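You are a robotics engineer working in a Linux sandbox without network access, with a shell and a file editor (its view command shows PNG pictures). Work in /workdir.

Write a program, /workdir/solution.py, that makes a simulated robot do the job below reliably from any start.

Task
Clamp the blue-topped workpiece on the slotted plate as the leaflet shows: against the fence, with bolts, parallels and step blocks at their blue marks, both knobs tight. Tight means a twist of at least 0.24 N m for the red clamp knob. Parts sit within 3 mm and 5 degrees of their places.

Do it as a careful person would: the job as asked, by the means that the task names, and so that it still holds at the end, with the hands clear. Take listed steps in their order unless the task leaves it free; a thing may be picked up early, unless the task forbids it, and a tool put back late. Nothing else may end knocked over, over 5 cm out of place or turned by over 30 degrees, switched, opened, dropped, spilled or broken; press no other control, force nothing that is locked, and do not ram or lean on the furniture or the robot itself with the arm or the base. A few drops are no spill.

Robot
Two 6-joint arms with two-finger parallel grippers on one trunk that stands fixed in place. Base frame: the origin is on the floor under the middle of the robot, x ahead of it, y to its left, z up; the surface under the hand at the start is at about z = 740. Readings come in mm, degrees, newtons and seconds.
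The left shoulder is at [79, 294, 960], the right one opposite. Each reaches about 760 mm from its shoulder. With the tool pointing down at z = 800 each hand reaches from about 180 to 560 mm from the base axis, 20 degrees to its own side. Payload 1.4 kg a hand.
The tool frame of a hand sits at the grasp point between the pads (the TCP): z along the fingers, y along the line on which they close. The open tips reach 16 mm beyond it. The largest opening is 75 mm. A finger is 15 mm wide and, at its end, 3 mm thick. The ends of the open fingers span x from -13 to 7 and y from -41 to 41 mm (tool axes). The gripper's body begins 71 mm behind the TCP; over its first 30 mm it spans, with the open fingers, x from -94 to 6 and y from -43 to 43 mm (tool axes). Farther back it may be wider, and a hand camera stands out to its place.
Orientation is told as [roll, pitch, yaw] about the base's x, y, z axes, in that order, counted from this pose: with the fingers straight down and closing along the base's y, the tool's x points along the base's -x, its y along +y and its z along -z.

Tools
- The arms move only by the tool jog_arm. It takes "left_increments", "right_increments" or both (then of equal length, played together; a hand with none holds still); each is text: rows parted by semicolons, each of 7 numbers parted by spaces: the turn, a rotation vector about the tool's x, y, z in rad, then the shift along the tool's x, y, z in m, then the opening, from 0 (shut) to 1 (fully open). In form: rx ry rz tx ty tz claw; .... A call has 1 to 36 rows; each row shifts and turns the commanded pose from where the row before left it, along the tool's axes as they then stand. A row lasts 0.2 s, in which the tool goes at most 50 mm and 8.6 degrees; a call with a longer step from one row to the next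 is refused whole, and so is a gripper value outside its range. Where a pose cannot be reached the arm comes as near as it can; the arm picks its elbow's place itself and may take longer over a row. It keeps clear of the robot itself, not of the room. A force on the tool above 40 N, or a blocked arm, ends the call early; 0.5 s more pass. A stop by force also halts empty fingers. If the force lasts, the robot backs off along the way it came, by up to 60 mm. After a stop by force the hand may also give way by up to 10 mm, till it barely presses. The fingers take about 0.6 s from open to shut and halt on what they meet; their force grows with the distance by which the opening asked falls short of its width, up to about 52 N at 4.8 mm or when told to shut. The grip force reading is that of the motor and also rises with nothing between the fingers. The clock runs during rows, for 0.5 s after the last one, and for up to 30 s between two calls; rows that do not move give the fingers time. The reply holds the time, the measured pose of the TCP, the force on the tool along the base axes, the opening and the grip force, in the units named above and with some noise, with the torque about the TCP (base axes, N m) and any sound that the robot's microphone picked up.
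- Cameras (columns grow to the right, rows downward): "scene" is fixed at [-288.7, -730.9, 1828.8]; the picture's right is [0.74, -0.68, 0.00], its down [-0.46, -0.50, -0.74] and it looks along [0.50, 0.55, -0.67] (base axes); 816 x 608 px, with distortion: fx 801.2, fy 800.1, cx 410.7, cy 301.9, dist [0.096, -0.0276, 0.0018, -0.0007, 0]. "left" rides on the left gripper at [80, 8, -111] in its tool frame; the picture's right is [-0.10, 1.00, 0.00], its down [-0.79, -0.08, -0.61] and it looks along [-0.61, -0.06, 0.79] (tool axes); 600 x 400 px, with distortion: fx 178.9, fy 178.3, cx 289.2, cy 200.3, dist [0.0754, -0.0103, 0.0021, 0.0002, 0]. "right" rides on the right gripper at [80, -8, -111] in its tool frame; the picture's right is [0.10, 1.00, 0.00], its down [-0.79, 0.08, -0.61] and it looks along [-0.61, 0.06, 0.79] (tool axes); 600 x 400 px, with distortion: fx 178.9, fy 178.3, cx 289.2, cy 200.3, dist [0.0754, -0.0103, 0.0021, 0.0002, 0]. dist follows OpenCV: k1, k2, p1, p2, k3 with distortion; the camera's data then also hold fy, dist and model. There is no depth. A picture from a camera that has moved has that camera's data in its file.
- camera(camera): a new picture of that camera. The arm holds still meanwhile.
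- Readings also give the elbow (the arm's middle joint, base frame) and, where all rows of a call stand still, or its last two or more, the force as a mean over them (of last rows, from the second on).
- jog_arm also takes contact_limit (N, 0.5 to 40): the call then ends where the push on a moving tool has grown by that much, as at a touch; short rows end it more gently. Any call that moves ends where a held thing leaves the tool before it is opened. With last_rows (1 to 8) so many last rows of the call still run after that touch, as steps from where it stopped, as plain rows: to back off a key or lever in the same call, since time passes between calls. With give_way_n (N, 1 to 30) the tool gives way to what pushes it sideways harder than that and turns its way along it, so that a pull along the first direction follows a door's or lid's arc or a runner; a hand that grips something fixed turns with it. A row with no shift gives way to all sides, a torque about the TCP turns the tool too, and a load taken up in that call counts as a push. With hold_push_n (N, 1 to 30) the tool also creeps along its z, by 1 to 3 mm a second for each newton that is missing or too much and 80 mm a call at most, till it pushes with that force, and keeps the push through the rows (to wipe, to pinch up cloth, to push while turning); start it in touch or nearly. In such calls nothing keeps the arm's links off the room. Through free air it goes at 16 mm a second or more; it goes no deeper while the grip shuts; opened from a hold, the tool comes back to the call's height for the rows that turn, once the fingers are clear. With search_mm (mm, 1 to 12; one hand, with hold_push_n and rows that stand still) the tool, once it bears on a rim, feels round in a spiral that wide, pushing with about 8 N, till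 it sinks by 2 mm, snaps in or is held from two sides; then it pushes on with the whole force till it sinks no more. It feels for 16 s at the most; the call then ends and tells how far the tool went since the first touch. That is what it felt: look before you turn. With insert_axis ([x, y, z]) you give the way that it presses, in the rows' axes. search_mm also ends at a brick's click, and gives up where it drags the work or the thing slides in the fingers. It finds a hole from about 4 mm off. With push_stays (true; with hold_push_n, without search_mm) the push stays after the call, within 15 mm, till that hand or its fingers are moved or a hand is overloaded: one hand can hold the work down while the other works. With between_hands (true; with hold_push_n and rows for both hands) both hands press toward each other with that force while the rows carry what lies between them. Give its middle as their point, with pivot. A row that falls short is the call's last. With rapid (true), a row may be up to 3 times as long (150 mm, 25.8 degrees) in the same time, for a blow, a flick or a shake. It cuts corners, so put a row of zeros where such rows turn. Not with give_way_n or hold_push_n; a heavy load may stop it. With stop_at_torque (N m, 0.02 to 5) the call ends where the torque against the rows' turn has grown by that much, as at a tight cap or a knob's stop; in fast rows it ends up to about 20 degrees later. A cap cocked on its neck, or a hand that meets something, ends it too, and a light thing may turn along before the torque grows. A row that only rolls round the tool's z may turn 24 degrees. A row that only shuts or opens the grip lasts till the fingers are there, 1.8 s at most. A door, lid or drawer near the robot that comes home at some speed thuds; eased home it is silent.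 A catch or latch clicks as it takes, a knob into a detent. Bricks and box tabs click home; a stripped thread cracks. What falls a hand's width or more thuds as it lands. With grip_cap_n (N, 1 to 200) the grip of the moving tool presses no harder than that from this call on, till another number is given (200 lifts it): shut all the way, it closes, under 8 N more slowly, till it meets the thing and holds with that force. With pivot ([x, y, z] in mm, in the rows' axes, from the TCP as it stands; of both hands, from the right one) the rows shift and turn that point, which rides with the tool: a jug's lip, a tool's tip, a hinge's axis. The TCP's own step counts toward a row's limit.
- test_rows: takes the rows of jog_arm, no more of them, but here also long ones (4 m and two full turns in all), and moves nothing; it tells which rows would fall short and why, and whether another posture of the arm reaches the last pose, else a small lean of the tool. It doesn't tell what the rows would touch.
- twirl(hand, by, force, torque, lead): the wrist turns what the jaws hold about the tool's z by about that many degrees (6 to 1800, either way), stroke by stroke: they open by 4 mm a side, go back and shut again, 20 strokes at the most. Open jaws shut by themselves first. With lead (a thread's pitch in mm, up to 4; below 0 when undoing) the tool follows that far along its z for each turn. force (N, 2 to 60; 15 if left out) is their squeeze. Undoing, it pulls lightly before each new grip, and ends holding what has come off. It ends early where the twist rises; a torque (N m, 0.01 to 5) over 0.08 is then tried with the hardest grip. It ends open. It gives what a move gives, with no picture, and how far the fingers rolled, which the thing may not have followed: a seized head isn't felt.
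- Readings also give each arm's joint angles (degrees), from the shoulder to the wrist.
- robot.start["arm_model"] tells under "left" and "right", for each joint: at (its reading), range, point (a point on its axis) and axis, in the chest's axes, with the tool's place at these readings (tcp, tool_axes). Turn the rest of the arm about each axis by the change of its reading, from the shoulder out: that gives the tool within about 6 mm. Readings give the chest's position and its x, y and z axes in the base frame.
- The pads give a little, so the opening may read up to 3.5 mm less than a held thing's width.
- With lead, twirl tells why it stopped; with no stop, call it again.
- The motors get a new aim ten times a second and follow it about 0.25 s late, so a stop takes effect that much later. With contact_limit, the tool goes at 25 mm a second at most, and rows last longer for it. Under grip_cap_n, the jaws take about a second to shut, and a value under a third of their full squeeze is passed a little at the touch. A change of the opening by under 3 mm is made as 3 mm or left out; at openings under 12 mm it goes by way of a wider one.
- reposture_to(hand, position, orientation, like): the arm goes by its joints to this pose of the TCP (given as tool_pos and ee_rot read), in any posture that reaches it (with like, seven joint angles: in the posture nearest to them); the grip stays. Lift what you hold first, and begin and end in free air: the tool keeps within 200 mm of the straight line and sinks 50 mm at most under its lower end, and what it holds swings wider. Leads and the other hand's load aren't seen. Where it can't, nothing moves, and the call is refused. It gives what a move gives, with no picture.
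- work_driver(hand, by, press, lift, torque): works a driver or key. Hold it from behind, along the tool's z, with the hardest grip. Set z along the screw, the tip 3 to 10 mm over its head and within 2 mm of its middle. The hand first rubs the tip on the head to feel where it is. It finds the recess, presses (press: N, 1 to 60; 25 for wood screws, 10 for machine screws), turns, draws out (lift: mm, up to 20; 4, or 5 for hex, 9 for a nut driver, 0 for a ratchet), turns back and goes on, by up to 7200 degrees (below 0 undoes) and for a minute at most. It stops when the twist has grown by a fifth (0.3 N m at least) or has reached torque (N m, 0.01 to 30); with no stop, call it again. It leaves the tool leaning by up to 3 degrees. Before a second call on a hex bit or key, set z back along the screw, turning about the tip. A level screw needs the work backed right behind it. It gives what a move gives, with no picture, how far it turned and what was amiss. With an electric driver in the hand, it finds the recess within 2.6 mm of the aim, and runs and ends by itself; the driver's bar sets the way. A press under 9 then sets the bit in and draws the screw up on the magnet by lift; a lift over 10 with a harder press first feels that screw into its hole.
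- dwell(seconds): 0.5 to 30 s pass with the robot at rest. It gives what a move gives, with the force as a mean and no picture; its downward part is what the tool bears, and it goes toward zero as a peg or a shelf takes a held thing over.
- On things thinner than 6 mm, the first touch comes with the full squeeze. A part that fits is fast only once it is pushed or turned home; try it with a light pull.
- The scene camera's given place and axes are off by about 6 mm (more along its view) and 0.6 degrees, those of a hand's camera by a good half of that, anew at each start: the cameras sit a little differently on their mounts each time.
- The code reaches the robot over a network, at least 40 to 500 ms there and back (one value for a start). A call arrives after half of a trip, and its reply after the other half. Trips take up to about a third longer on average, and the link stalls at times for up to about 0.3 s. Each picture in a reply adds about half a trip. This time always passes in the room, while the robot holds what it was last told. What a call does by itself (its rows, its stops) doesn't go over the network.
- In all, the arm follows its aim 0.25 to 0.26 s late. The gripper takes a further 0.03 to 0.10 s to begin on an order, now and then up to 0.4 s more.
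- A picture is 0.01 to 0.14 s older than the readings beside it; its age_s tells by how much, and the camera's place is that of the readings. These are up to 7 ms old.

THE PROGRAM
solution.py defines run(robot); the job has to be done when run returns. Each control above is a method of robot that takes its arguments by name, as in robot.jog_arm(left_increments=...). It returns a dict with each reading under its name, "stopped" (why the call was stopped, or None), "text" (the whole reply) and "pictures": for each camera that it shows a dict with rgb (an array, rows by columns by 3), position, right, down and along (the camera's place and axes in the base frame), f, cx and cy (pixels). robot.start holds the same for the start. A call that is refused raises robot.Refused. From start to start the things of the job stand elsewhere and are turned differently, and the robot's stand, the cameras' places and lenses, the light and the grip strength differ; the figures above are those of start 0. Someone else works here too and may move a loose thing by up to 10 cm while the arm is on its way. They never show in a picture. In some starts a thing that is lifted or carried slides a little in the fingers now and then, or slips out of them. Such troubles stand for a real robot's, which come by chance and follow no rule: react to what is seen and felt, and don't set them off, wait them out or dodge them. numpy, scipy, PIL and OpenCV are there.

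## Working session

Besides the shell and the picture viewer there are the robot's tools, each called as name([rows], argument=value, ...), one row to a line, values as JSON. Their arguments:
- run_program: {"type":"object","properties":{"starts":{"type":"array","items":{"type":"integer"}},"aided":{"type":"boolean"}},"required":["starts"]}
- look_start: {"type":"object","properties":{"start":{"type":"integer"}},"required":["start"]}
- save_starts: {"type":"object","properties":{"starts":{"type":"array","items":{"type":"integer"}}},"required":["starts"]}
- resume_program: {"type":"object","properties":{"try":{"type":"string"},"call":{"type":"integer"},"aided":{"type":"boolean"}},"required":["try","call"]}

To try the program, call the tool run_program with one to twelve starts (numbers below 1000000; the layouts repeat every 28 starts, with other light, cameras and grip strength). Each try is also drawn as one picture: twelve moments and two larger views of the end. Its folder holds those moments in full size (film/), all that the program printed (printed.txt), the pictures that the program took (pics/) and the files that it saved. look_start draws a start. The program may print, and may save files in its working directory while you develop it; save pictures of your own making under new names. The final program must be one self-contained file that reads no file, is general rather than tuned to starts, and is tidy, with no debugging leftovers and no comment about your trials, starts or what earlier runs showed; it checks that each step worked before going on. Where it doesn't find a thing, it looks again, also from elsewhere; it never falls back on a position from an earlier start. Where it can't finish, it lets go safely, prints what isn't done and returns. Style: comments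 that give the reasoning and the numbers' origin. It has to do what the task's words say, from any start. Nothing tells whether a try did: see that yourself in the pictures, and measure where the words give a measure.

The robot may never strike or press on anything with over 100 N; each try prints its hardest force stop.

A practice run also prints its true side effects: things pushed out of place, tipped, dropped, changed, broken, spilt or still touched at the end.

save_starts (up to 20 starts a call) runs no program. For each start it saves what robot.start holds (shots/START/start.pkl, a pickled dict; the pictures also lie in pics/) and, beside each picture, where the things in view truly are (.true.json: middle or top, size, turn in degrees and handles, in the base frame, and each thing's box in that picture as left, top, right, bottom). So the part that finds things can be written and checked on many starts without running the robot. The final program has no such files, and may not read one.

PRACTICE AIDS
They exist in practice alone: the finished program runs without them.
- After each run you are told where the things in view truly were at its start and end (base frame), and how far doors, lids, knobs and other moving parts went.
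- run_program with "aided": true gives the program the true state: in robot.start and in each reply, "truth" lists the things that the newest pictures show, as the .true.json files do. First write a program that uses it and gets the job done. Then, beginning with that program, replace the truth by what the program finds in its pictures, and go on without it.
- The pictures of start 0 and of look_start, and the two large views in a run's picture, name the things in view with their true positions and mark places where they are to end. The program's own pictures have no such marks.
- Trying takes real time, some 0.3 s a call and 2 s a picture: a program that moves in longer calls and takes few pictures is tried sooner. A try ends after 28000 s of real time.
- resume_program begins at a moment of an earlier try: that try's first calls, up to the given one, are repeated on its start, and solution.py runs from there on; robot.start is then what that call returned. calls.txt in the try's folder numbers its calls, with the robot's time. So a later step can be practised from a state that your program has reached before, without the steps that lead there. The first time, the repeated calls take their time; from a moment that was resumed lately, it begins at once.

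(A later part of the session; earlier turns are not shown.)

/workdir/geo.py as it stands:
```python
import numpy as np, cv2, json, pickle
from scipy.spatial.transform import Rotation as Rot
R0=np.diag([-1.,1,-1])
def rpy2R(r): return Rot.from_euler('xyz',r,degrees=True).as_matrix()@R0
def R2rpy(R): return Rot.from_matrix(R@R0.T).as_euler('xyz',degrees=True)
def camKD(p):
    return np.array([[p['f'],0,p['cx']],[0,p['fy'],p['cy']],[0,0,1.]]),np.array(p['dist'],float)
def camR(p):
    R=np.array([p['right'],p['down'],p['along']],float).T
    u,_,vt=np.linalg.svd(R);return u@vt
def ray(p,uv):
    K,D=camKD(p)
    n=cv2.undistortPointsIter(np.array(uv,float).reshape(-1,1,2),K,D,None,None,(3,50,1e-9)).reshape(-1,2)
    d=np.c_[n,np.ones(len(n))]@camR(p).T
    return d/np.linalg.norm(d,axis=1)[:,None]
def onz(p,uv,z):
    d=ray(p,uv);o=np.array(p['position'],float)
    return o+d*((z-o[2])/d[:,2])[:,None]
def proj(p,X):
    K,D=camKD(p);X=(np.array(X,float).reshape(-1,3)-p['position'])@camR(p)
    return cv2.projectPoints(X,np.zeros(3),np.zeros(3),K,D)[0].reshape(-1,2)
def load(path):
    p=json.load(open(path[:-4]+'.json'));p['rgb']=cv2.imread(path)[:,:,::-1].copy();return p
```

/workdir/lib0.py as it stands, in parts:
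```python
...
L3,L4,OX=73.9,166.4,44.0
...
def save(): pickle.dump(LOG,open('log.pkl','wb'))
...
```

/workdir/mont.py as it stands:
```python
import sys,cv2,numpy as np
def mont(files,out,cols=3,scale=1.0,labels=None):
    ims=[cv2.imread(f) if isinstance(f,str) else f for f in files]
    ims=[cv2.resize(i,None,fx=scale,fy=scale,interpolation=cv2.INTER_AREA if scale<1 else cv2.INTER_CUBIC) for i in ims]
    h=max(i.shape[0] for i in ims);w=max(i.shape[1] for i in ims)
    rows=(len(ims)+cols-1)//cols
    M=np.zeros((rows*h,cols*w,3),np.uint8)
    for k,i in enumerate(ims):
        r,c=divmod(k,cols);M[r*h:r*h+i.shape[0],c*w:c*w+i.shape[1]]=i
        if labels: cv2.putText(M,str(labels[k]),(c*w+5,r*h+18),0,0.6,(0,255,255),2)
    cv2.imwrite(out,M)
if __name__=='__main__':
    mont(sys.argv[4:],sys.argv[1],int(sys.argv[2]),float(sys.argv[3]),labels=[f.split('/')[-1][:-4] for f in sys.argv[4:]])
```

run_program(starts=[1])

```text
start 1: the program ran to its end; ended at 74 s after 39 calls; force stops 0; side effects: none; picture: runs/006_start1/film.png
truly, at the start (base frame, mm): stop fence middle [597.0, -270.0, 759.0], turned 64.0 degrees; blue-topped workpiece middle [292.0, 365.0, 750.0], turned -88.0 degrees; slot bolt middle [586.0, -125.0, 787.0], turned -91.0 degrees; short parallel middle [381.0, 279.0, 748.0], turned -87.0 degrees; tall step block middle [669.0, 318.0, 762.0], turned -158.0 degrees; strap clamp middle [586.0, 256.0, 745.0], turned -54.0 degrees; thick washer middle [436.0, -122.0, 759.0], turned -91.0 degrees; slot bolt middle [585.0, -193.0, 787.0], turned -91.0 degrees; short parallel middle [401.0, 373.0, 748.0], turned -160.0 degrees; tall step block middle [672.0, 385.0, 762.0], turned 18.0 degrees; strap clamp middle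 [606.0, 343.0, 745.0], turned -91.0 degrees; thick washer middle [435.0, -190.0, 759.0], turned -91.0 degrees; red clamp knob middle [291.0, -142.0, 750.0], turned -163.0 degrees; red clamp knob middle [296.0, -272.0, 750.0], turned 35.0 degrees; short gib strip middle [323.0, -436.0, 751.0], turned 0.0 degrees; long gib strip middle [373.0, -448.0, 751.0], turned 0.0 degrees
truly, at the end (base frame, mm): stop fence middle [597.0, -270.0, 759.0], turned 64.0 degrees; blue-topped workpiece middle [292.0, 365.0, 750.0], turned -88.0 degrees; short parallel middle [381.0, 279.0, 748.0], turned -87.0 degrees; tall step block middle [669.0, 318.0, 762.0], turned -158.0 degrees; strap clamp middle [586.0, 256.0, 745.0], turned -54.0 degrees; slot bolt middle [585.0, -193.0, 787.0], turned -91.0 degrees; short parallel middle [401.0, 373.0, 748.0], turned -160.0 degrees; tall step block middle [672.0, 385.0, 762.0], turned 18.0 degrees; strap clamp middle [606.0, 343.0, 745.0], turned -91.0 degrees; thick washer middle [435.0, -190.0, 759.0], turned -91.0 degrees; bearing cap middle [475.0, -305.0, 746.0], turned 0.0 degrees; slide saddle middle [576.0, -449.0, 763.0], turned -90.0 degrees; clamping kit board middle [476.0, -157.0, 752.0], turned -91.0 degrees; bearing cap middle [380.0, -305.0, 746.0], turned 0.0 degrees; milling setup leaflet middle [745.0, 18.0, 873.0], turned -90.0 degrees; red sealing washer middle [280.0, 765.0, 758.0], turned 0.0 degrees
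149. 819.] [ -0. -45. -90.] e [2.7  0.59 5.91] dq [ 0.08 -0.77 -0.39  0.33  0.65  0.48] F [-0.5, -0.6, 2.5] w 74.9  21.0
PIC plateL 110 -90 40
none plateL 70 40 50
none plateM 80 0 70
 l [516.  80. 825.] [ -0. -35. -30.] e [3.28 0.45 9.05] dq [-0.34 -0.83 -0.53  0.6  -0.51 -0.32] F [-0.3, -0.2, 2.2] w 74.9  24.8
PIC plateM 130 -30 50
none strap 80 0 60
none strap 80 -50 40
none strap 90 30 45
 l [671. 342. 838.] [  0. -40.  -0.] e [ 3.89 -0.5  12.53] dq [ 0.16 -0.57 -1.31  0.86  0.25 -0.28] F [5.2, 0.7, 1.6] w 74.9  28.3
PIC block 170 0 40
 l [640. 305. 825.] [ -0. -40. -60.] e [-0.46  0.9   6.19] dq [ 0.05 -0.8   0.09  0.47  0.56  0.17] F [5.4, 0.4, 0.8] w 74.9  32.1
PIC block 150 -40 40
 l [633. 424. 824.] [  0. -55.  70.] e [ 2.89  1.94 12.13] dq [-0.36 -1.47  0.23 -0.3  -0.84 -0.68] F [5.0, 0.0, 0.3] w 74.9  37.9
PIC block 120 30 30
 l [434. 312. 811.] [  0. -25.  -0.] e [1.18 0.9  5.19] dq [ 0.02 -0.99  0.21 -0.04  0.41  0.3 ] F [2.0, 0.8, 1.4] w 74.9  41.7
PIC par 150 0 60
 l [422. 337. 810.] [  0. -45.  40.] e [ 2.78 -1.47  4.96] dq [ 0.07 -0.7  -0.59  0.93 -0.27  0.23] F [0.5, -0.4, 3.1] w 74.9  44.7
PIC par 130 40 40
none work 90 0 70
 l [300. 420. 950.] [-0.  0.  0.] e [-0.2 -0.9 -1.6] dq [ 0.31 -0.49  0.88 -0.86  0.35  0.41] F [-3.6, -2.5, -3.2] w 74.9  48.1
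 r [460.   6. 847.] [  0.   0. -50.] e [-0.51 -1.06 -4.44] dq [-0.07  0.81 -0.55  0.34 -0.02 -0.27] F [10.6, 5.5, -0.2] w 74.9  51.9
PIC plate 200 30 70
 r [469. 125. 829.] [ -0. -30.  60.] e [-0.85 -4.46 -9.58] dq [-0.12  1.5  -1.25  1.37  0.6   0.57] F [10.7, 10.8, -0.5] w 74.9  56.5
PIC plate 150 60 50
none plateR 80 30 70
 r [462.  41. 819.] [ -0. -45.  90.] e [ 2.    3.41 12.11] dq [ 0.42 -1.19 -0.66  0.71  0.82  0.4 ] F [-0.3, 0.7, 2.8] w 74.9  59.4
PIC plateR 110 90 40
 r [ 612. -152.  858.] [ -0. -35.   0.] e [ 0.95  2.2  11.67] dq [ 0.06 -1.12 -0.3   0.45 -0.53 -0.36] F [0.5, -1.0, 2.7] w 74.9  63.4
PIC bolt 160 0 50
 r [ 592. -133.  858.] [ -0. -35.  60.] e [1.15 1.58 9.77] dq [ 0.31 -1.16  0.14 -0.09  0.71  0.48] F [2.4, 0.7, 1.6] w 74.9  66.5
PIC bolt 160 60 50
none bolt 100 -20 30
none washer 70 0 60
 r [ 458. -118.  815.] [ -0. -45.  50.] e [4.1  0.82 8.39] dq [-0.07 -0.87 -0.69  0.76 -0.05 -0.24] F [1.4, 0.0, 2.9] w 74.9  69.0
PIC washer 120 50 40
 r [ 638. -292.  813.] [ -0. -55. -30.] e [ 2.95  4.02 10.13] dq [ 0.25 -1.02 -0.18  0.2  -0.49 -0.36] F [3.1, 0.1, 0.8] w 74.9  73.2
PIC fence 105 -26 30
none fence 80 0 60
none fence 100 -40 20
none knob 70 0 80
none knob 80 30 55
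```

```bash
cd /workdir; python3 -c "
from mont import *
import glob
f=sorted(glob.glob('runs/006_start1/pics/0*_*t.png'))[2:]
print(len(f))
mont([cv2.imread(x)[:260][::-1,::-1].copy() for x in f],'tmp/m1.png',3,1,[x.split('/')[-1][:5] for x in f])
"
```

```text
19
```

View /workdir/tmp/m1.png

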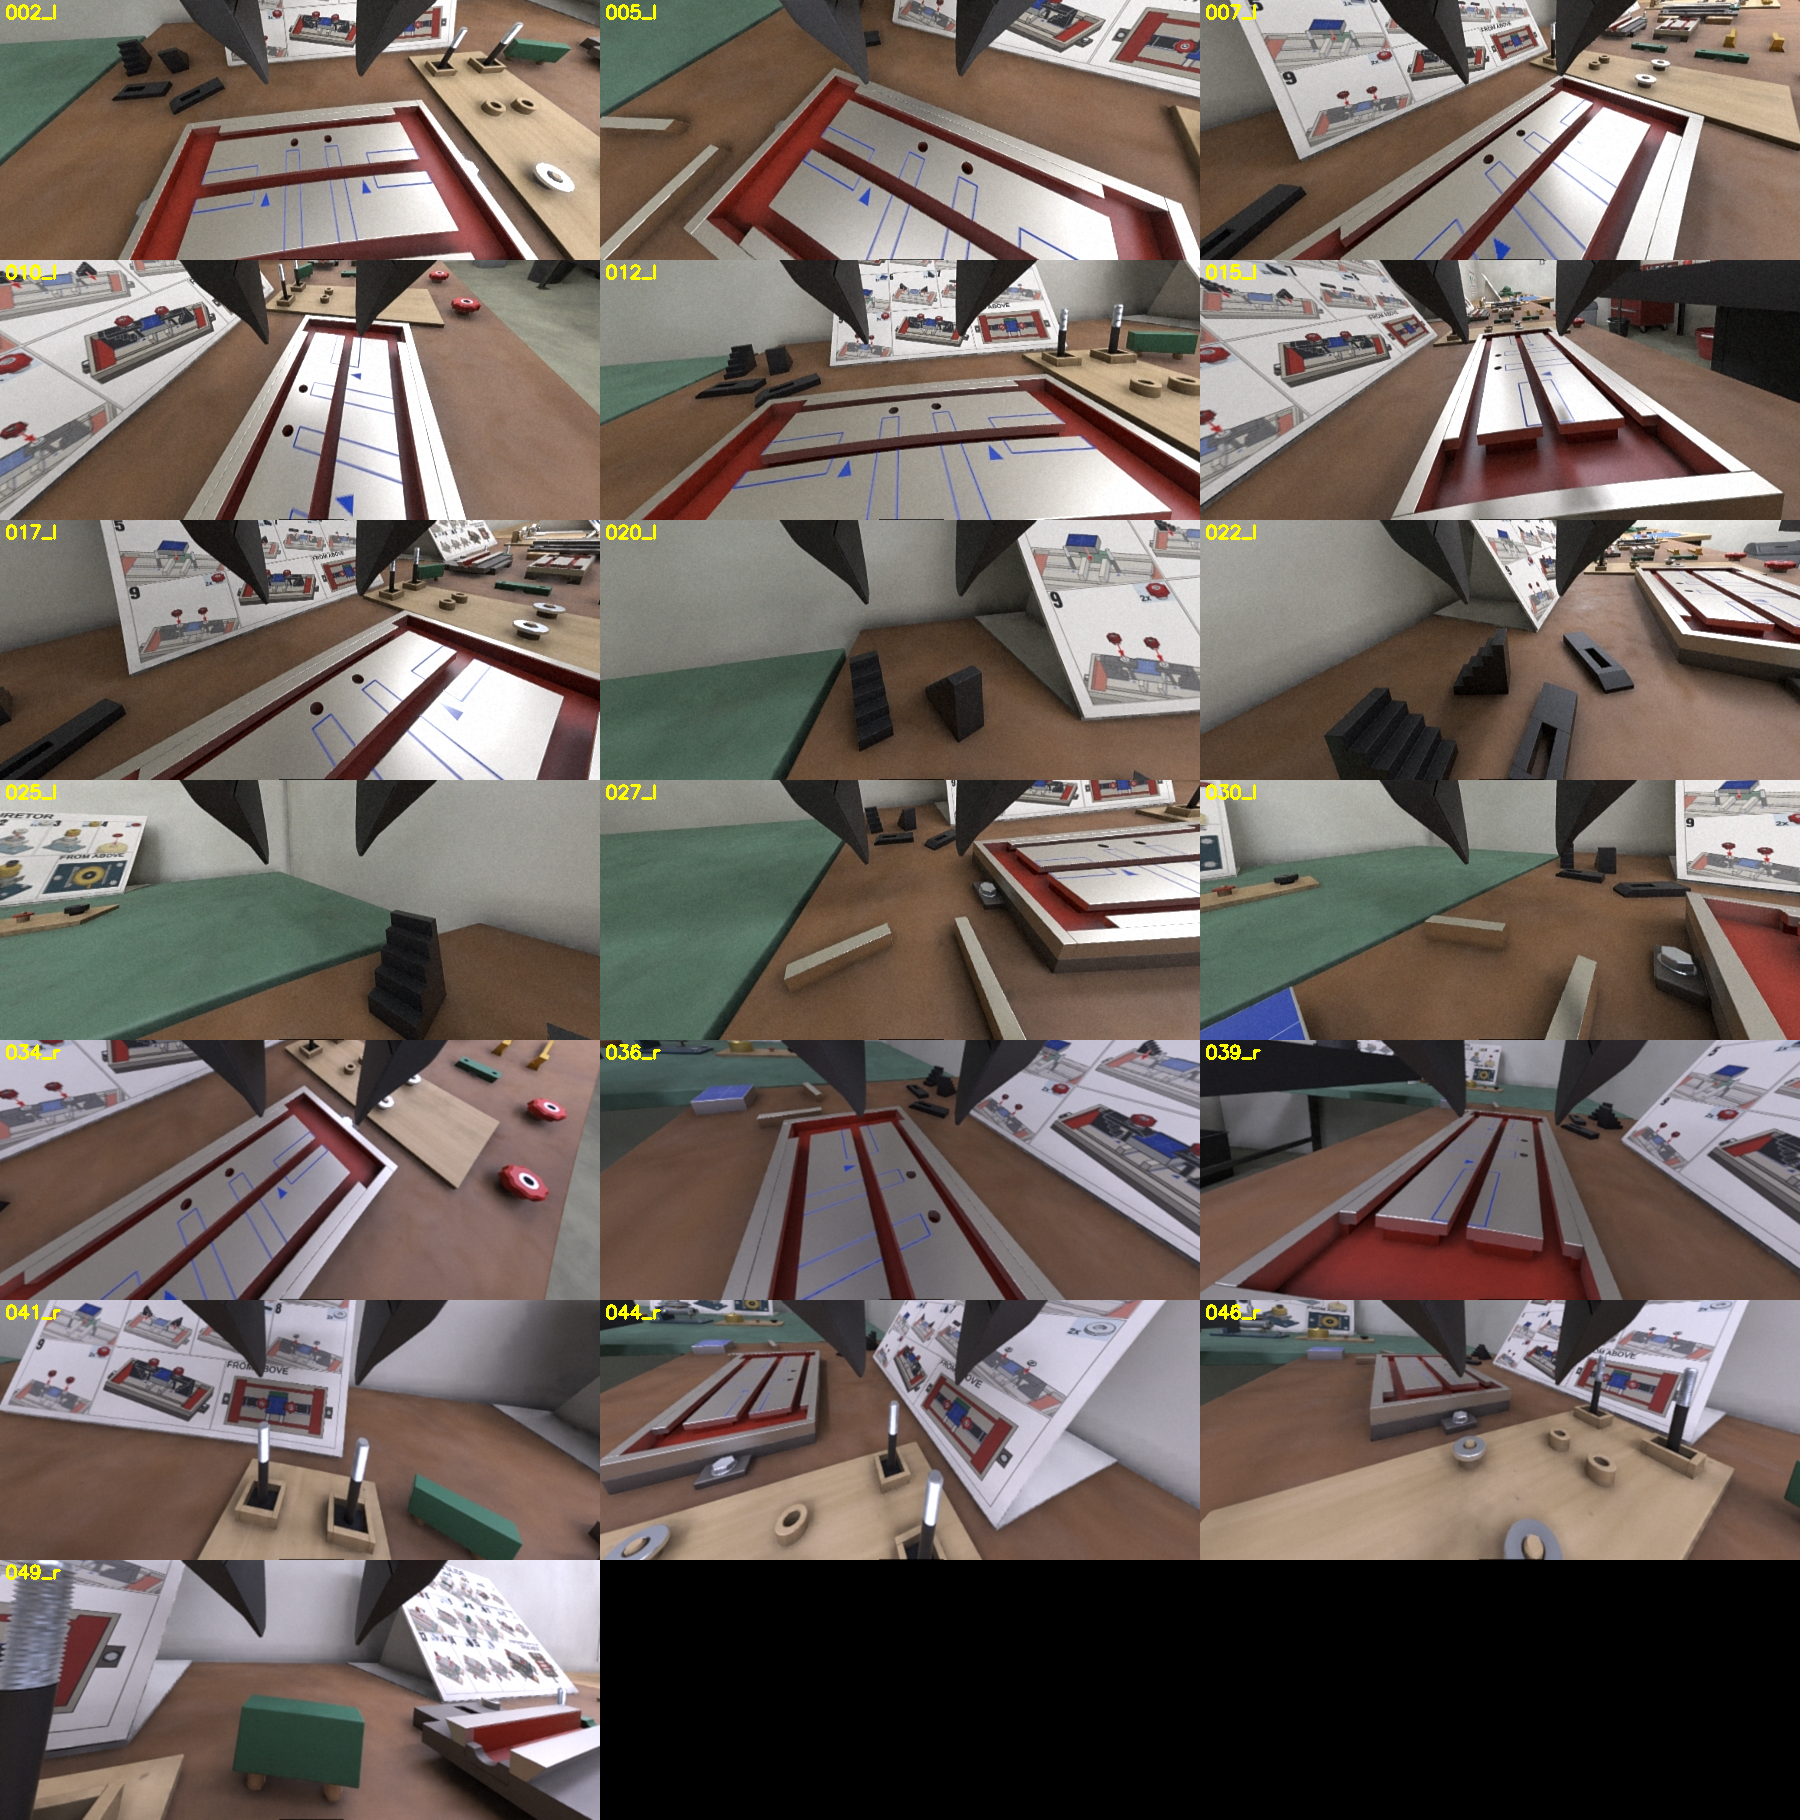

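```bash
cd /workdir; cat > rect.py <<'E'
from geo import *
def rectify(p,O,U,V,w,h,s):
    u,v=np.meshgrid(np.arange(int(w*s))/s,np.arange(int(h*s))/s)
    X=np.array(O,float)+u[...,None]*np.array(U)+v[...,None]*np.array(V)
    Y=(X-p['position'])@camR(p);x=Y[...,0]/Y[...,2];y=Y[...,1]/Y[...,2]
    k1,k2,p1,p2,_=p['dist'];r=x*x+y*y;d=1+k1*r+k2*r*r
    mx=(x*d+2*p1*x*y+p2*(r+2*x*x))*p['f']+p['cx'];my=(y*d+p1*(r+2*y*y)+2*p2*x*y)*p['fy']+p['cy']
    bad=(Y[...,2]<=0)|(r>5);mx[bad]=-9
    return cv2.remap(p['rgb'][:,:,::-1].copy(),mx.astype('f4'),my.astype('f4'),cv2.INTER_LANCZOS4)
E
python3 - <<'E'
from rect import *
from mont import mont
V=np.array([-0.5,0,-0.866]);U=[0,-1,0]
ims=[]
for n in ('010_left','015_left','005_left','039_right','036_right','044_right'):
    p=load(f'runs/006_start1/pics/{n}.png')
    ims.append(rectify(p,np.array([670,140,740])-V*120,U,V,320,130,2.8))
mont(ims,'tmp/m1.png',2)
E
```

```text
(no output)
```

View /workdir/tmp/m1.png

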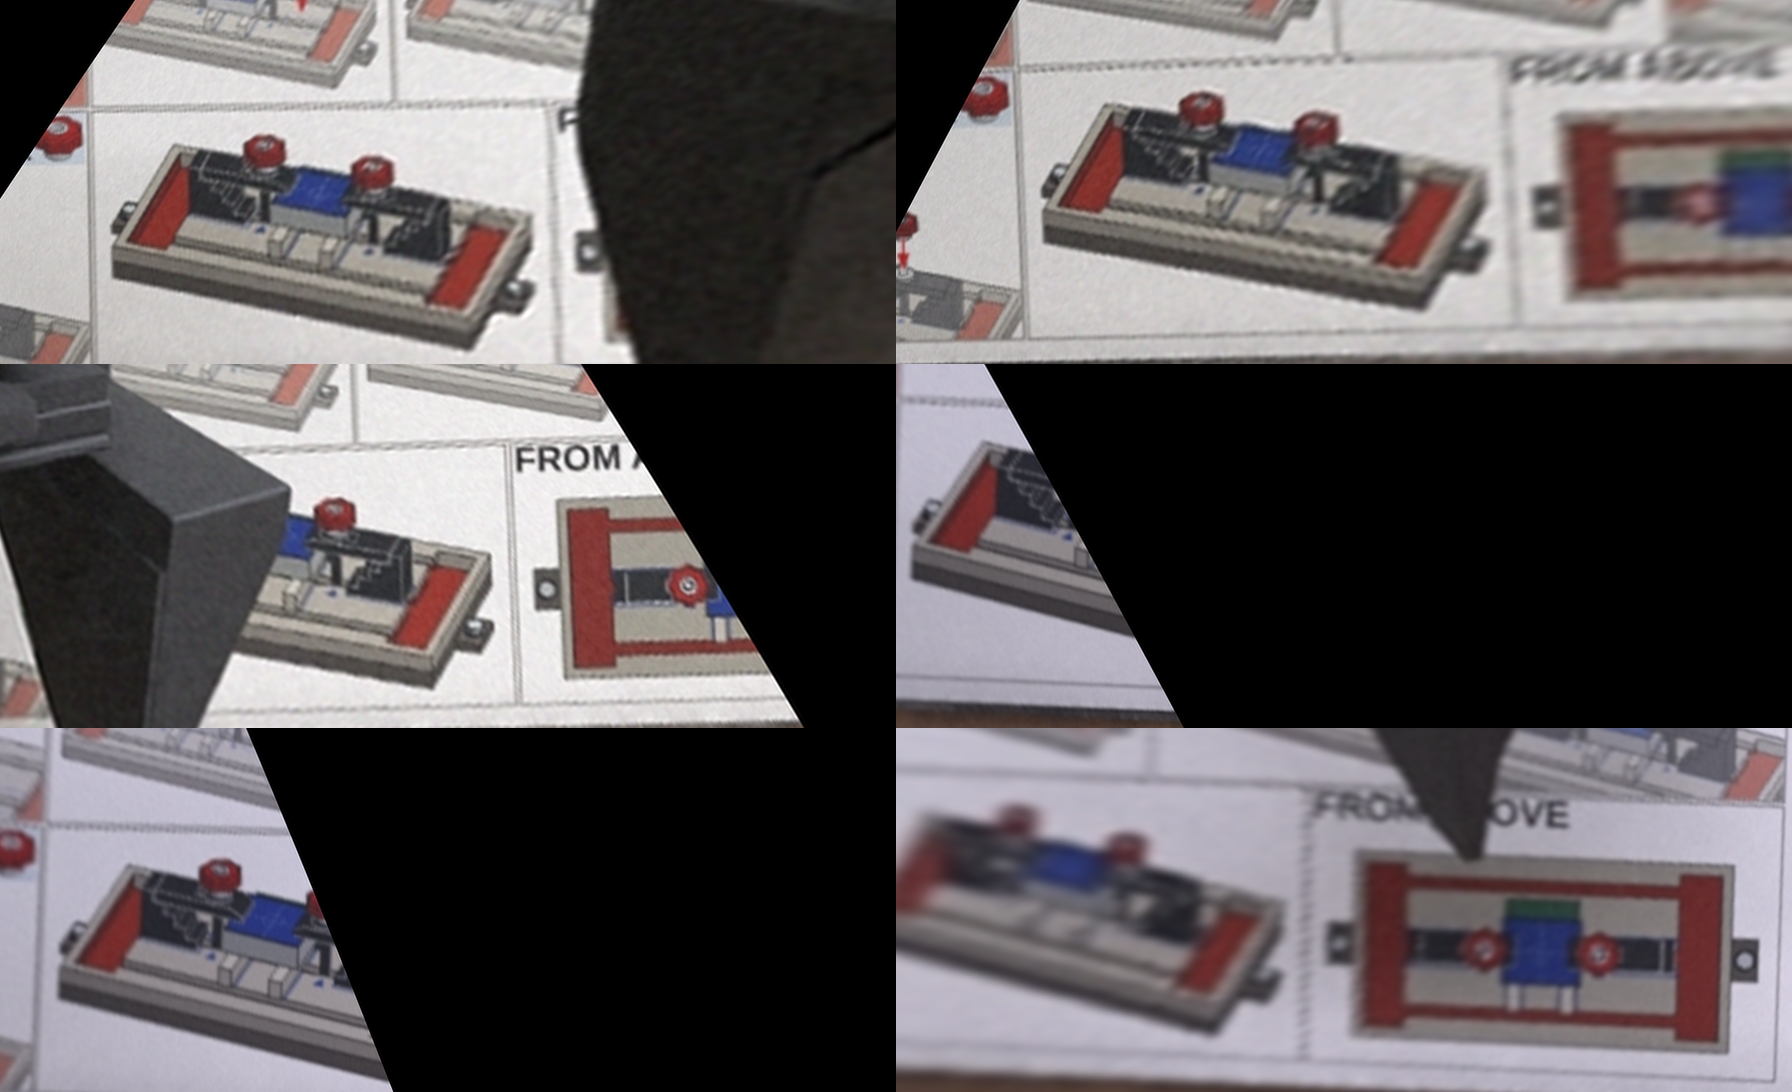

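```bash
cd /workdir
python3 - <<'E'
from rect import *
from mont import mont
ims=[]
for n in ('002_left','005_left','034_right','010_left'):
    p=load(f'runs/006_start1/pics/{n}.png')
    ims.append(rectify(p,[462+95,96+160,770],[0,-1,0],[-1,0,0],320,190,2.8))
mont(ims,'tmp/m1.png',2)
E
```

```text
(no output)
```

View /workdir/tmp/m1.png

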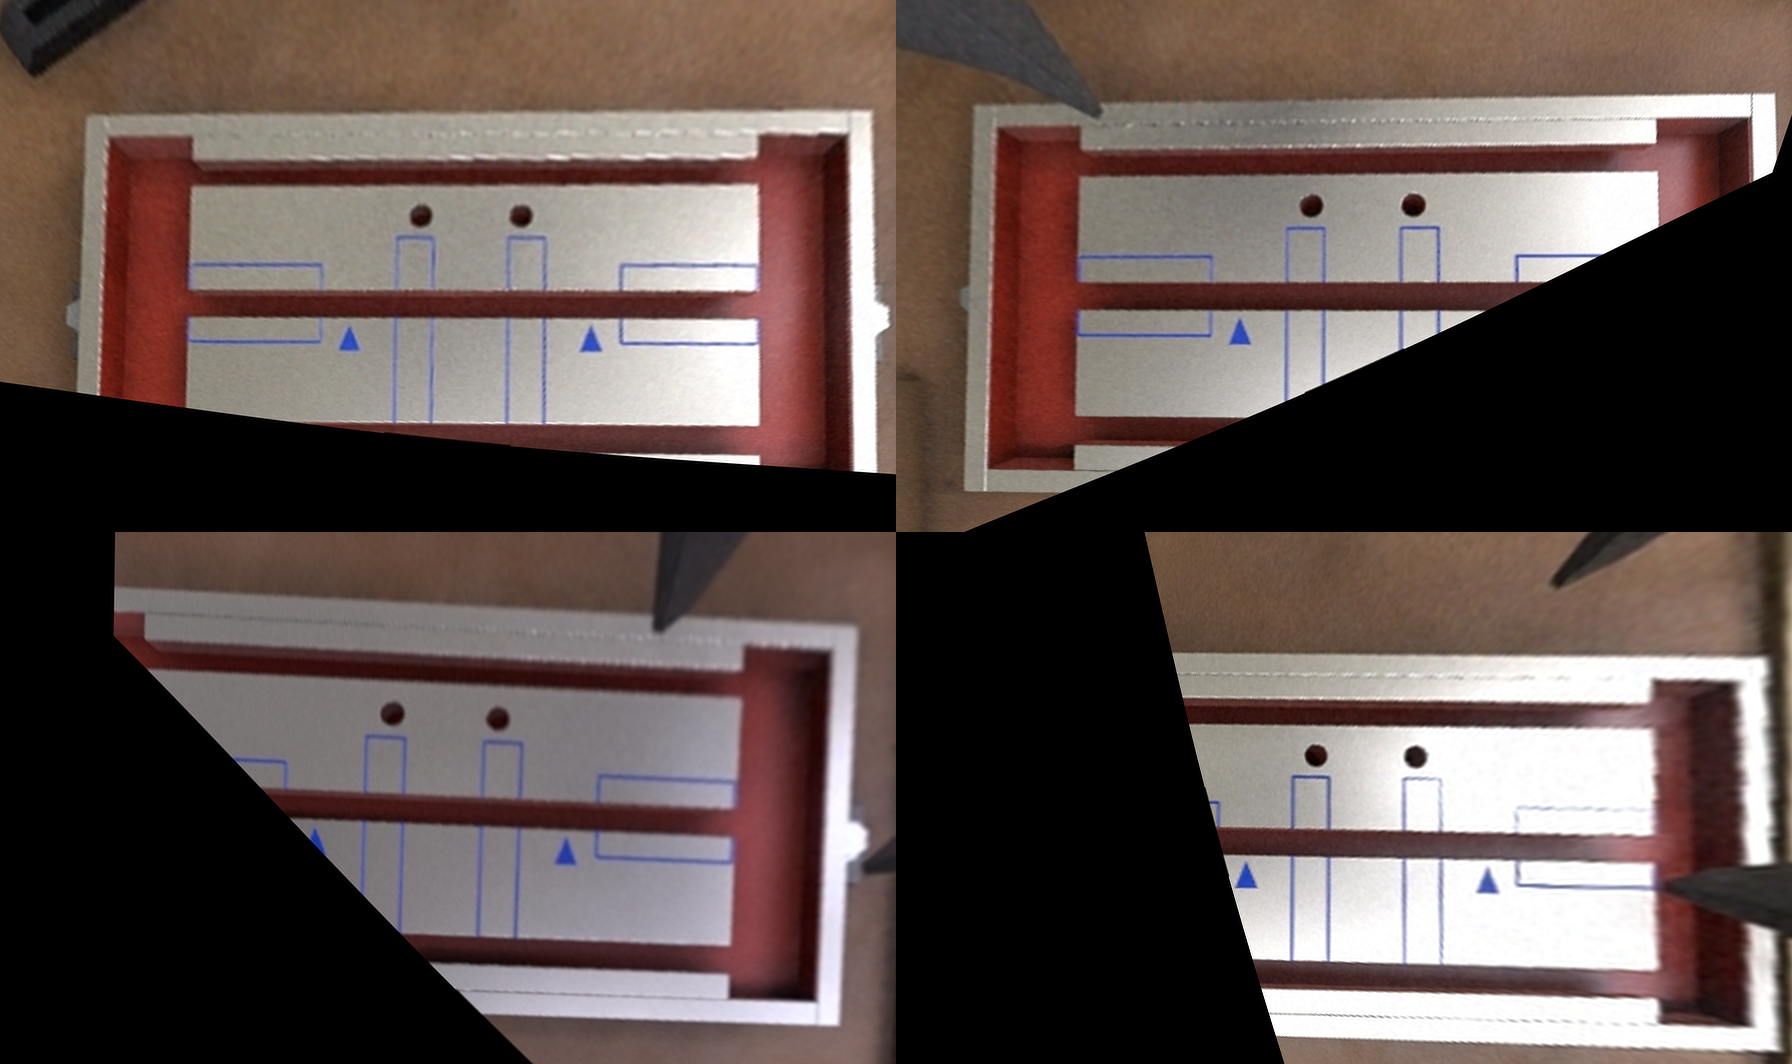

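```bash
cd /workdir; cat > vis0.py <<'E'
import numpy as np, cv2
from scipy.spatial.transform import Rotation as Rot
from geo import load, camR
def hom(R=np.eye(3),t=(0,0,0)):
    T=np.eye(4);T[:3,:3]=R;T[:3,3]=t;return T
def inv(T): return hom(T[:3,:3].T,-T[:3,:3].T@T[:3,3])
def app(T,X): return X@T[:3,:3].T+T[:3,3]
def twist(x): return hom(cv2.Rodrigues(np.radians(np.array(x[3:6],float)))[0],x[:3])
def untwist(T): return np.r_[T[:3,3],np.degrees(Rot.from_matrix(T[:3,:3]).as_rotvec())]
class View:
    def __init__(s,p):
        s.img=p['rgb'].astype(np.float32);s.f=np.array([p['f'],p['fy']]);s.c=np.array([p['cx'],p['cy']]);s.dist=np.array(p['dist'],float)
        s.read=hom(camR(p),p['position']);s.T=s.read.copy()
        s.mask=np.ones(s.img.shape[:2],bool)
    def pix(s,Y):
        z=np.maximum(Y[...,2],1e-3);x=Y[...,0]/z;y=Y[...,1]/z
        k1,k2,p1,p2,_=s.dist;r=x*x+y*y;rr=np.minimum(r,5);d=1+k1*rr+k2*rr*rr
        return np.stack([x*d+2*p1*x*y+p2*(rr+2*x*x),y*d+p1*(rr+2*y*y)+2*p2*x*y],-1)*s.f+s.c
    def proj(s,X): return s.pix(app(inv(s.T),np.array(X,float)))
    def at(s,uv):
        return cv2.remap(s.img,uv[...,0].astype('f4'),uv[...,1].astype('f4'),cv2.INTER_LINEAR,borderMode=cv2.BORDER_REPLICATE)
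    def ok(s,uv,m=3):
        h,w=s.mask.shape;i=np.round(uv).astype(int)
        return (i[:,0]>=m)&(i[:,0]<w-m)&(i[:,1]>=m)&(i[:,1]<h-m)&s.mask[i[:,1].clip(0,h-1),i[:,0].clip(0,w-1)]
    def ray(s,uv):
        K=np.array([[s.f[0],0,s.c[0]],[0,s.f[1],s.c[1]],[0,0,1]])
        n=cv2.undistortPointsIter(np.array(uv,float).reshape(-1,1,2),K,s.dist,None,None,(3,50,1e-9)).reshape(-1,2)
        return np.c_[n,np.ones(len(n))]@s.T[:3,:3].T
    def onz(s,uv,z):
        d=s.ray(uv);o=s.T[:3,3];return o+d*((z-o[2])/d[:,2])[:,None]
    def rect(s,O,U,V,w,h,k):
        u,v=np.meshgrid(np.arange(int(w*k))/k,np.arange(int(h*k))/k)
        uv=s.proj(np.array(O,float)+u[...,None]*np.array(U)+v[...,None]*np.array(V))
        return cv2.remap(s.img,uv[...,0].astype('f4'),uv[...,1].astype('f4'),cv2.INTER_CUBIC)
def plate_marks(D):
    # segments (x0,y0,x1,y1,kind): kind 0 = metal on the left of the direction, red on its right; 1 = blue line; 2 = outer rim
    S=[];h=D['slot']/2;e=D['land'];p=D['pitch']
    def loop(pts,kind,tag,close=True):
        for k,(a,b) in enumerate(zip(pts,pts[1:]+(pts[:1] if close else []))): S.append((*a,*b,kind,f'{tag}{k}'))
    loop([(h,-e),(p-h,-e),(p-h,e),(h,e)],0,'far');loop([(-p+h,-e),(-h,-e),(-h,e),(-p+h,e)],0,'near')
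    X,Y=D['X'],D['Y']
    loop([(X,-e),(X,-Y),(-X,-Y),(-X,-e),(-p-h,-e),(-p-h,e),(-X,e),(-X,Y),(X,Y),(X,e),(p+h,e),(p+h,-e)],0,'rim')
    X,Y=D['OX'],D['OY'];loop([(-X,-Y),(X,-Y),(X,Y),(-X,Y)],2,'out')
    for g in (1,-1):
        a,b=g*(D['par']-D['pw']),g*(D['par']+D['pw'])
        loop([(h+1,a),(D['pt'],a),(D['pt'],b),(h+1,b)],1,f'par{g}_',False)
        loop([(-h-1,a),(-p+h+1,a)],1,f'pna{g}_',False);loop([(-h-1,b),(-p+h+1,b)],1,f'pnb{g}_',False)
        for f in (1,-1): loop([(f*(h+1),g*D['bi']),(f*D['bw'],g*D['bi']),(f*D['bw'],g*(e-2))],1,f'blk{g}{f}_',False)
        t=[(-D['t0'],g*D['tri']),(-D['t1'],g*D['tri']-D['tw']),(-D['t1'],g*D['tri']+D['tw'])];loop(t,3,f'tri{g}_')
        loop([(D['hx']+D['hr']*np.cos(a),g*D['hy']-D['hr']*np.sin(a)) for a in np.arange(12)*np.pi/6],0,f'hole{g}_')
    return S
def sample(S,step=3.):
    P=[];T=[];K=[];I=[]
    for i,(x0,y0,x1,y1,k,tag) in enumerate(S):
        a=np.array([x0,y0,0.]);b=np.array([x1,y1,0.]);L=np.linalg.norm(b-a);n=max(1,int(L/step))
        for t in (np.arange(n)+.5)/n: P.append(a+t*(b-a));T.append((b-a)/L);K.append(k);I.append(i)
    return map(np.array,(P,T,K,I))
D=dict(slot=9.4,land=102,pitch=48,X=62,Y=134,OX=70,OY=142,par=20,pw=6.5,pt=24.5,bi=54,bw=14,tri=43,t0=7.5,t1=17,tw=4,hx=32,hy=18,hr=4)
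def measure(v,P,T,K,L):
    u=v.proj(P);t=v.proj(P+.3*T)-u;t/=np.linalg.norm(t,axis=1)[:,None];n=np.c_[-t[:,1],t[:,0]]   # n points to the right of the direction seen from above
    s=np.arange(-L-2,L+2.01,.5)
    c=sum(v.at(u[:,None]+n[:,None]*s[None,:,None]+o*t[:,None]) for o in (-.8,0,.8))/3
    g=c[...,1];b=c[...,2]-.5*(c[...,0]+c[...,1]);bb=c[...,2]
    step=lambda a:(a[:,2:-6]+a[:,3:-5]-a[:,5:-3]-a[:,6:-2])/2
    E=np.where((K==0)[:,None],step(g),np.where((K==2)[:,None],step(bb),np.where((K==3)[:,None],step(b),2*b[:,4:-4]-b[:,:-8]-b[:,8:])))
    s=s[4:-4];j=np.argmax(E[:,1:-1]*np.exp(-.5*(s[1:-1]/L)**2),1)+1;r=np.arange(len(u))
    for _ in range(2): j=np.clip(j+np.argmax(np.c_[E[r,j-1],E[r,j],E[r,j+1]],1)-1,1,len(s)-2)
    a,m,z=E[r,j-1],E[r,j],E[r,j+1]
    d=s[j]+.25*(a-z)/np.minimum(a-2*m+z,-1e-3)
    w=np.clip(m/20,0,1)*(m>6)*(m>=a)*(m>=z)*v.ok(u)
    return u,n,d,w
def fit_plate(v,S,Ls=(10,8,6,4,3,2,2)):
    P,T,K,I=sample(S)
    for L in Ls:
        u,n,d,w=measure(v,P,T,K,L);w=w*(app(inv(v.T),P)[:,2]>20)
        Y=app(inv(v.T),P);res=lambda x:((v.pix(app(inv(twist(x)),Y))-u)*n).sum(1)
        J=np.array([res(e*.01)/.01 for e in np.eye(6)]).T;x=np.zeros(6)
        for sc in (L,L/2,L/4,L/8,L/8):
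            r=d-J@x;W=w/(1+(r/max(sc,.35))**2)**2
            H=J.T@(J*W[:,None])+np.eye(6)*1e-3;x=np.linalg.solve(H,J.T@(W*d))
        v.T=v.T@twist(x)
    return dict(P=P,T=T,K=K,I=I,u=u,n=n,r=d-J@x,w=w,W=W,H=H)
def hand_mask(v):
    h,w=v.mask.shape;m=np.zeros((h,w),np.uint8)
    cv2.fillPoly(m,[np.array([[228,172],[245,172],[250,290],[328,290],[322,168],[342,168],[450,280],[380,400],[210,400],[135,280]])],1);v.mask=m==0
E
python3 - <<'E'
from vis0 import *
from mont import mont
import collections
np.set_printoptions(precision=2,suppress=True,linewidth=200)
S=plate_marks(D);ims=[];acc=collections.defaultdict(list)
for n in ('002_left','005_left','007_left','010_left','012_left','015_left','017_left','027_left','034_right','036_right','039_right'):
    v=View(load(f'runs/006_start1/pics/{n}.png'));hand_mask(v)
    W=hom(t=[462,96,768]);best=None
    rng=np.random.default_rng(0)
    for k in range(25):
        v.T=inv(W)@v.read@twist(np.r_[rng.normal(0,5,3),rng.normal(0,1.5,3)]*(k>0))
        try:F=fit_plate(v,S)
        except Exception as e: continue
        if best is None or F['W'].sum()>best[0]: best=(F['W'].sum(),v.T,F)
    _,v.T,F=best;np.save(f'tmp/T_{n}.npy',v.T)
    g=F['W']>.2;print(n,g.sum(),(F['w']>0).sum(),np.sqrt(np.mean(F['r'][g]**2)).round(2),untwist(v.read@inv(v.T)),'camerr',(W@v.T)[:3,3]-v.read[:3,3])
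    N=np.c_[F['T'][:,1],-F['T'][:,0],0*F['K']];k=((v.proj(F['P']+.1*N)-v.proj(F['P']))*F['n']).sum(1)*10
    for i,r,kk,w in zip(F['I'],F['r'],k,F['w']):
        if w>.3 and abs(r)<1.5 and kk>.7: acc[i].append(r/kk)
    ims.append(v.rect([80,150,0],[0,-1,0],[-1,0,0],300,160,2).clip(0,255).astype('u1')[:,:,::-1])
print(' '.join(f'{S[i][5]}:{np.median(a):.2f}({len(a)})' for i,a in sorted(acc.items()) if 'hole' not in S[i][5]))
print([round(float(np.median(a)),2) for i,a in sorted(acc.items()) if 'hole' in S[i][5]])
mont(ims,'tmp/m1.png',3)
E
```

```text
002_left 661 818 0.16 [448.84  88.28 769.41  -1.45   2.04  -0.61] camerr [ 6.23  2.24 -3.33]
005_left 473 640 0.14 [451.33  89.86 772.79  -2.03   1.71  -0.13] camerr [ 5.84  0.39 -4.68]
007_left 551 686 0.15 [448.48  86.82 767.83  -0.96   1.92  -1.62] camerr [ 7.42  5.37 -0.75]
010_left 504 664 0.15 [446.14  86.9  767.65  -1.28   2.03  -1.24] camerr [9.18 5.68 1.66]
012_left 593 733 0.18 [450.98  88.92 767.05  -0.57   1.97  -1.43] camerr [ 7.34  3.44 -2.58]
015_left 579 751 0.18 [446.6   95.1  773.22  -1.92   0.94  -0.53] camerr [12.37 -1.48  1.48]
017_left 436 530 0.14 [449.4   88.64 768.85  -0.69   1.68  -1.47] camerr [ 7.83  5.   -1.31]
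027_left 491 594 0.18 [445.63  85.51 772.8   -1.63   1.44  -1.52] camerr [ 7.46  3.76 -1.62]
034_right 623 690 0.17 [455.91  96.79 776.4    1.47  -0.99  -2.04] camerr [10.41  1.93 -6.6 ]
036_right 510 639 0.14 [437.72  93.64 766.9    1.4    0.94  -1.49] camerr [24.48  4.6   2.71]
039_right 714 842 0.16 [447.54  92.39 777.4    2.11  -0.03  -1.56] camerr [19.49  7.16 -2.67]
far0:0.14(54) far1:-0.02(549) far2:0.21(46) far3:-0.10(543) near0:-0.07(60) near1:-0.43(551) near2:0.02(50) near3:-0.24(336) rim0:0.05(30) rim1:0.11(112) rim2:-0.00(40) rim3:0.08(10) rim4:-0.37(241) rim5:-0.01(7) rim6:-0.04(38) rim7:0.42(129) rim8:0.05(32) rim9:0.02(16) rim10:-0.04(515) rim11:0.06(13) out0:0.18(89) out1:-0.01(468) out2:0.08(136) out3:-0.00(295) par1_0:-0.04(48) par1_1:-0.49(39) par1_2:0.06(48) pna1_0:0.01(79) pnb1_0:0.08(74) blk11_0:0.34(14) blk11_1:0.02(84) blk1-1_0:-0.38(8) blk1-1_1:-0.05(88) par-1_0:0.07(48) par-1_1:0.47(40) par-1_2:-0.06(48) pna-1_0:-0.03(82) pnb-1_0:-0.06(83) blk-11_0:-0.32(16) blk-11_1:-0.04(113) blk-1-1_0:0.34(13) blk-1-1_1:0.05(84)
[-0.09, -0.16, -0.05, -0.01, -0.09, -0.08, -0.14, -0.22, -0.19, -0.14, -0.03, -0.02, 0.04, -0.15, -0.06, -0.09, -0.12, -0.12, -0.1, -0.19, -0.12, -0.05, -0.1, -0.03]
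```

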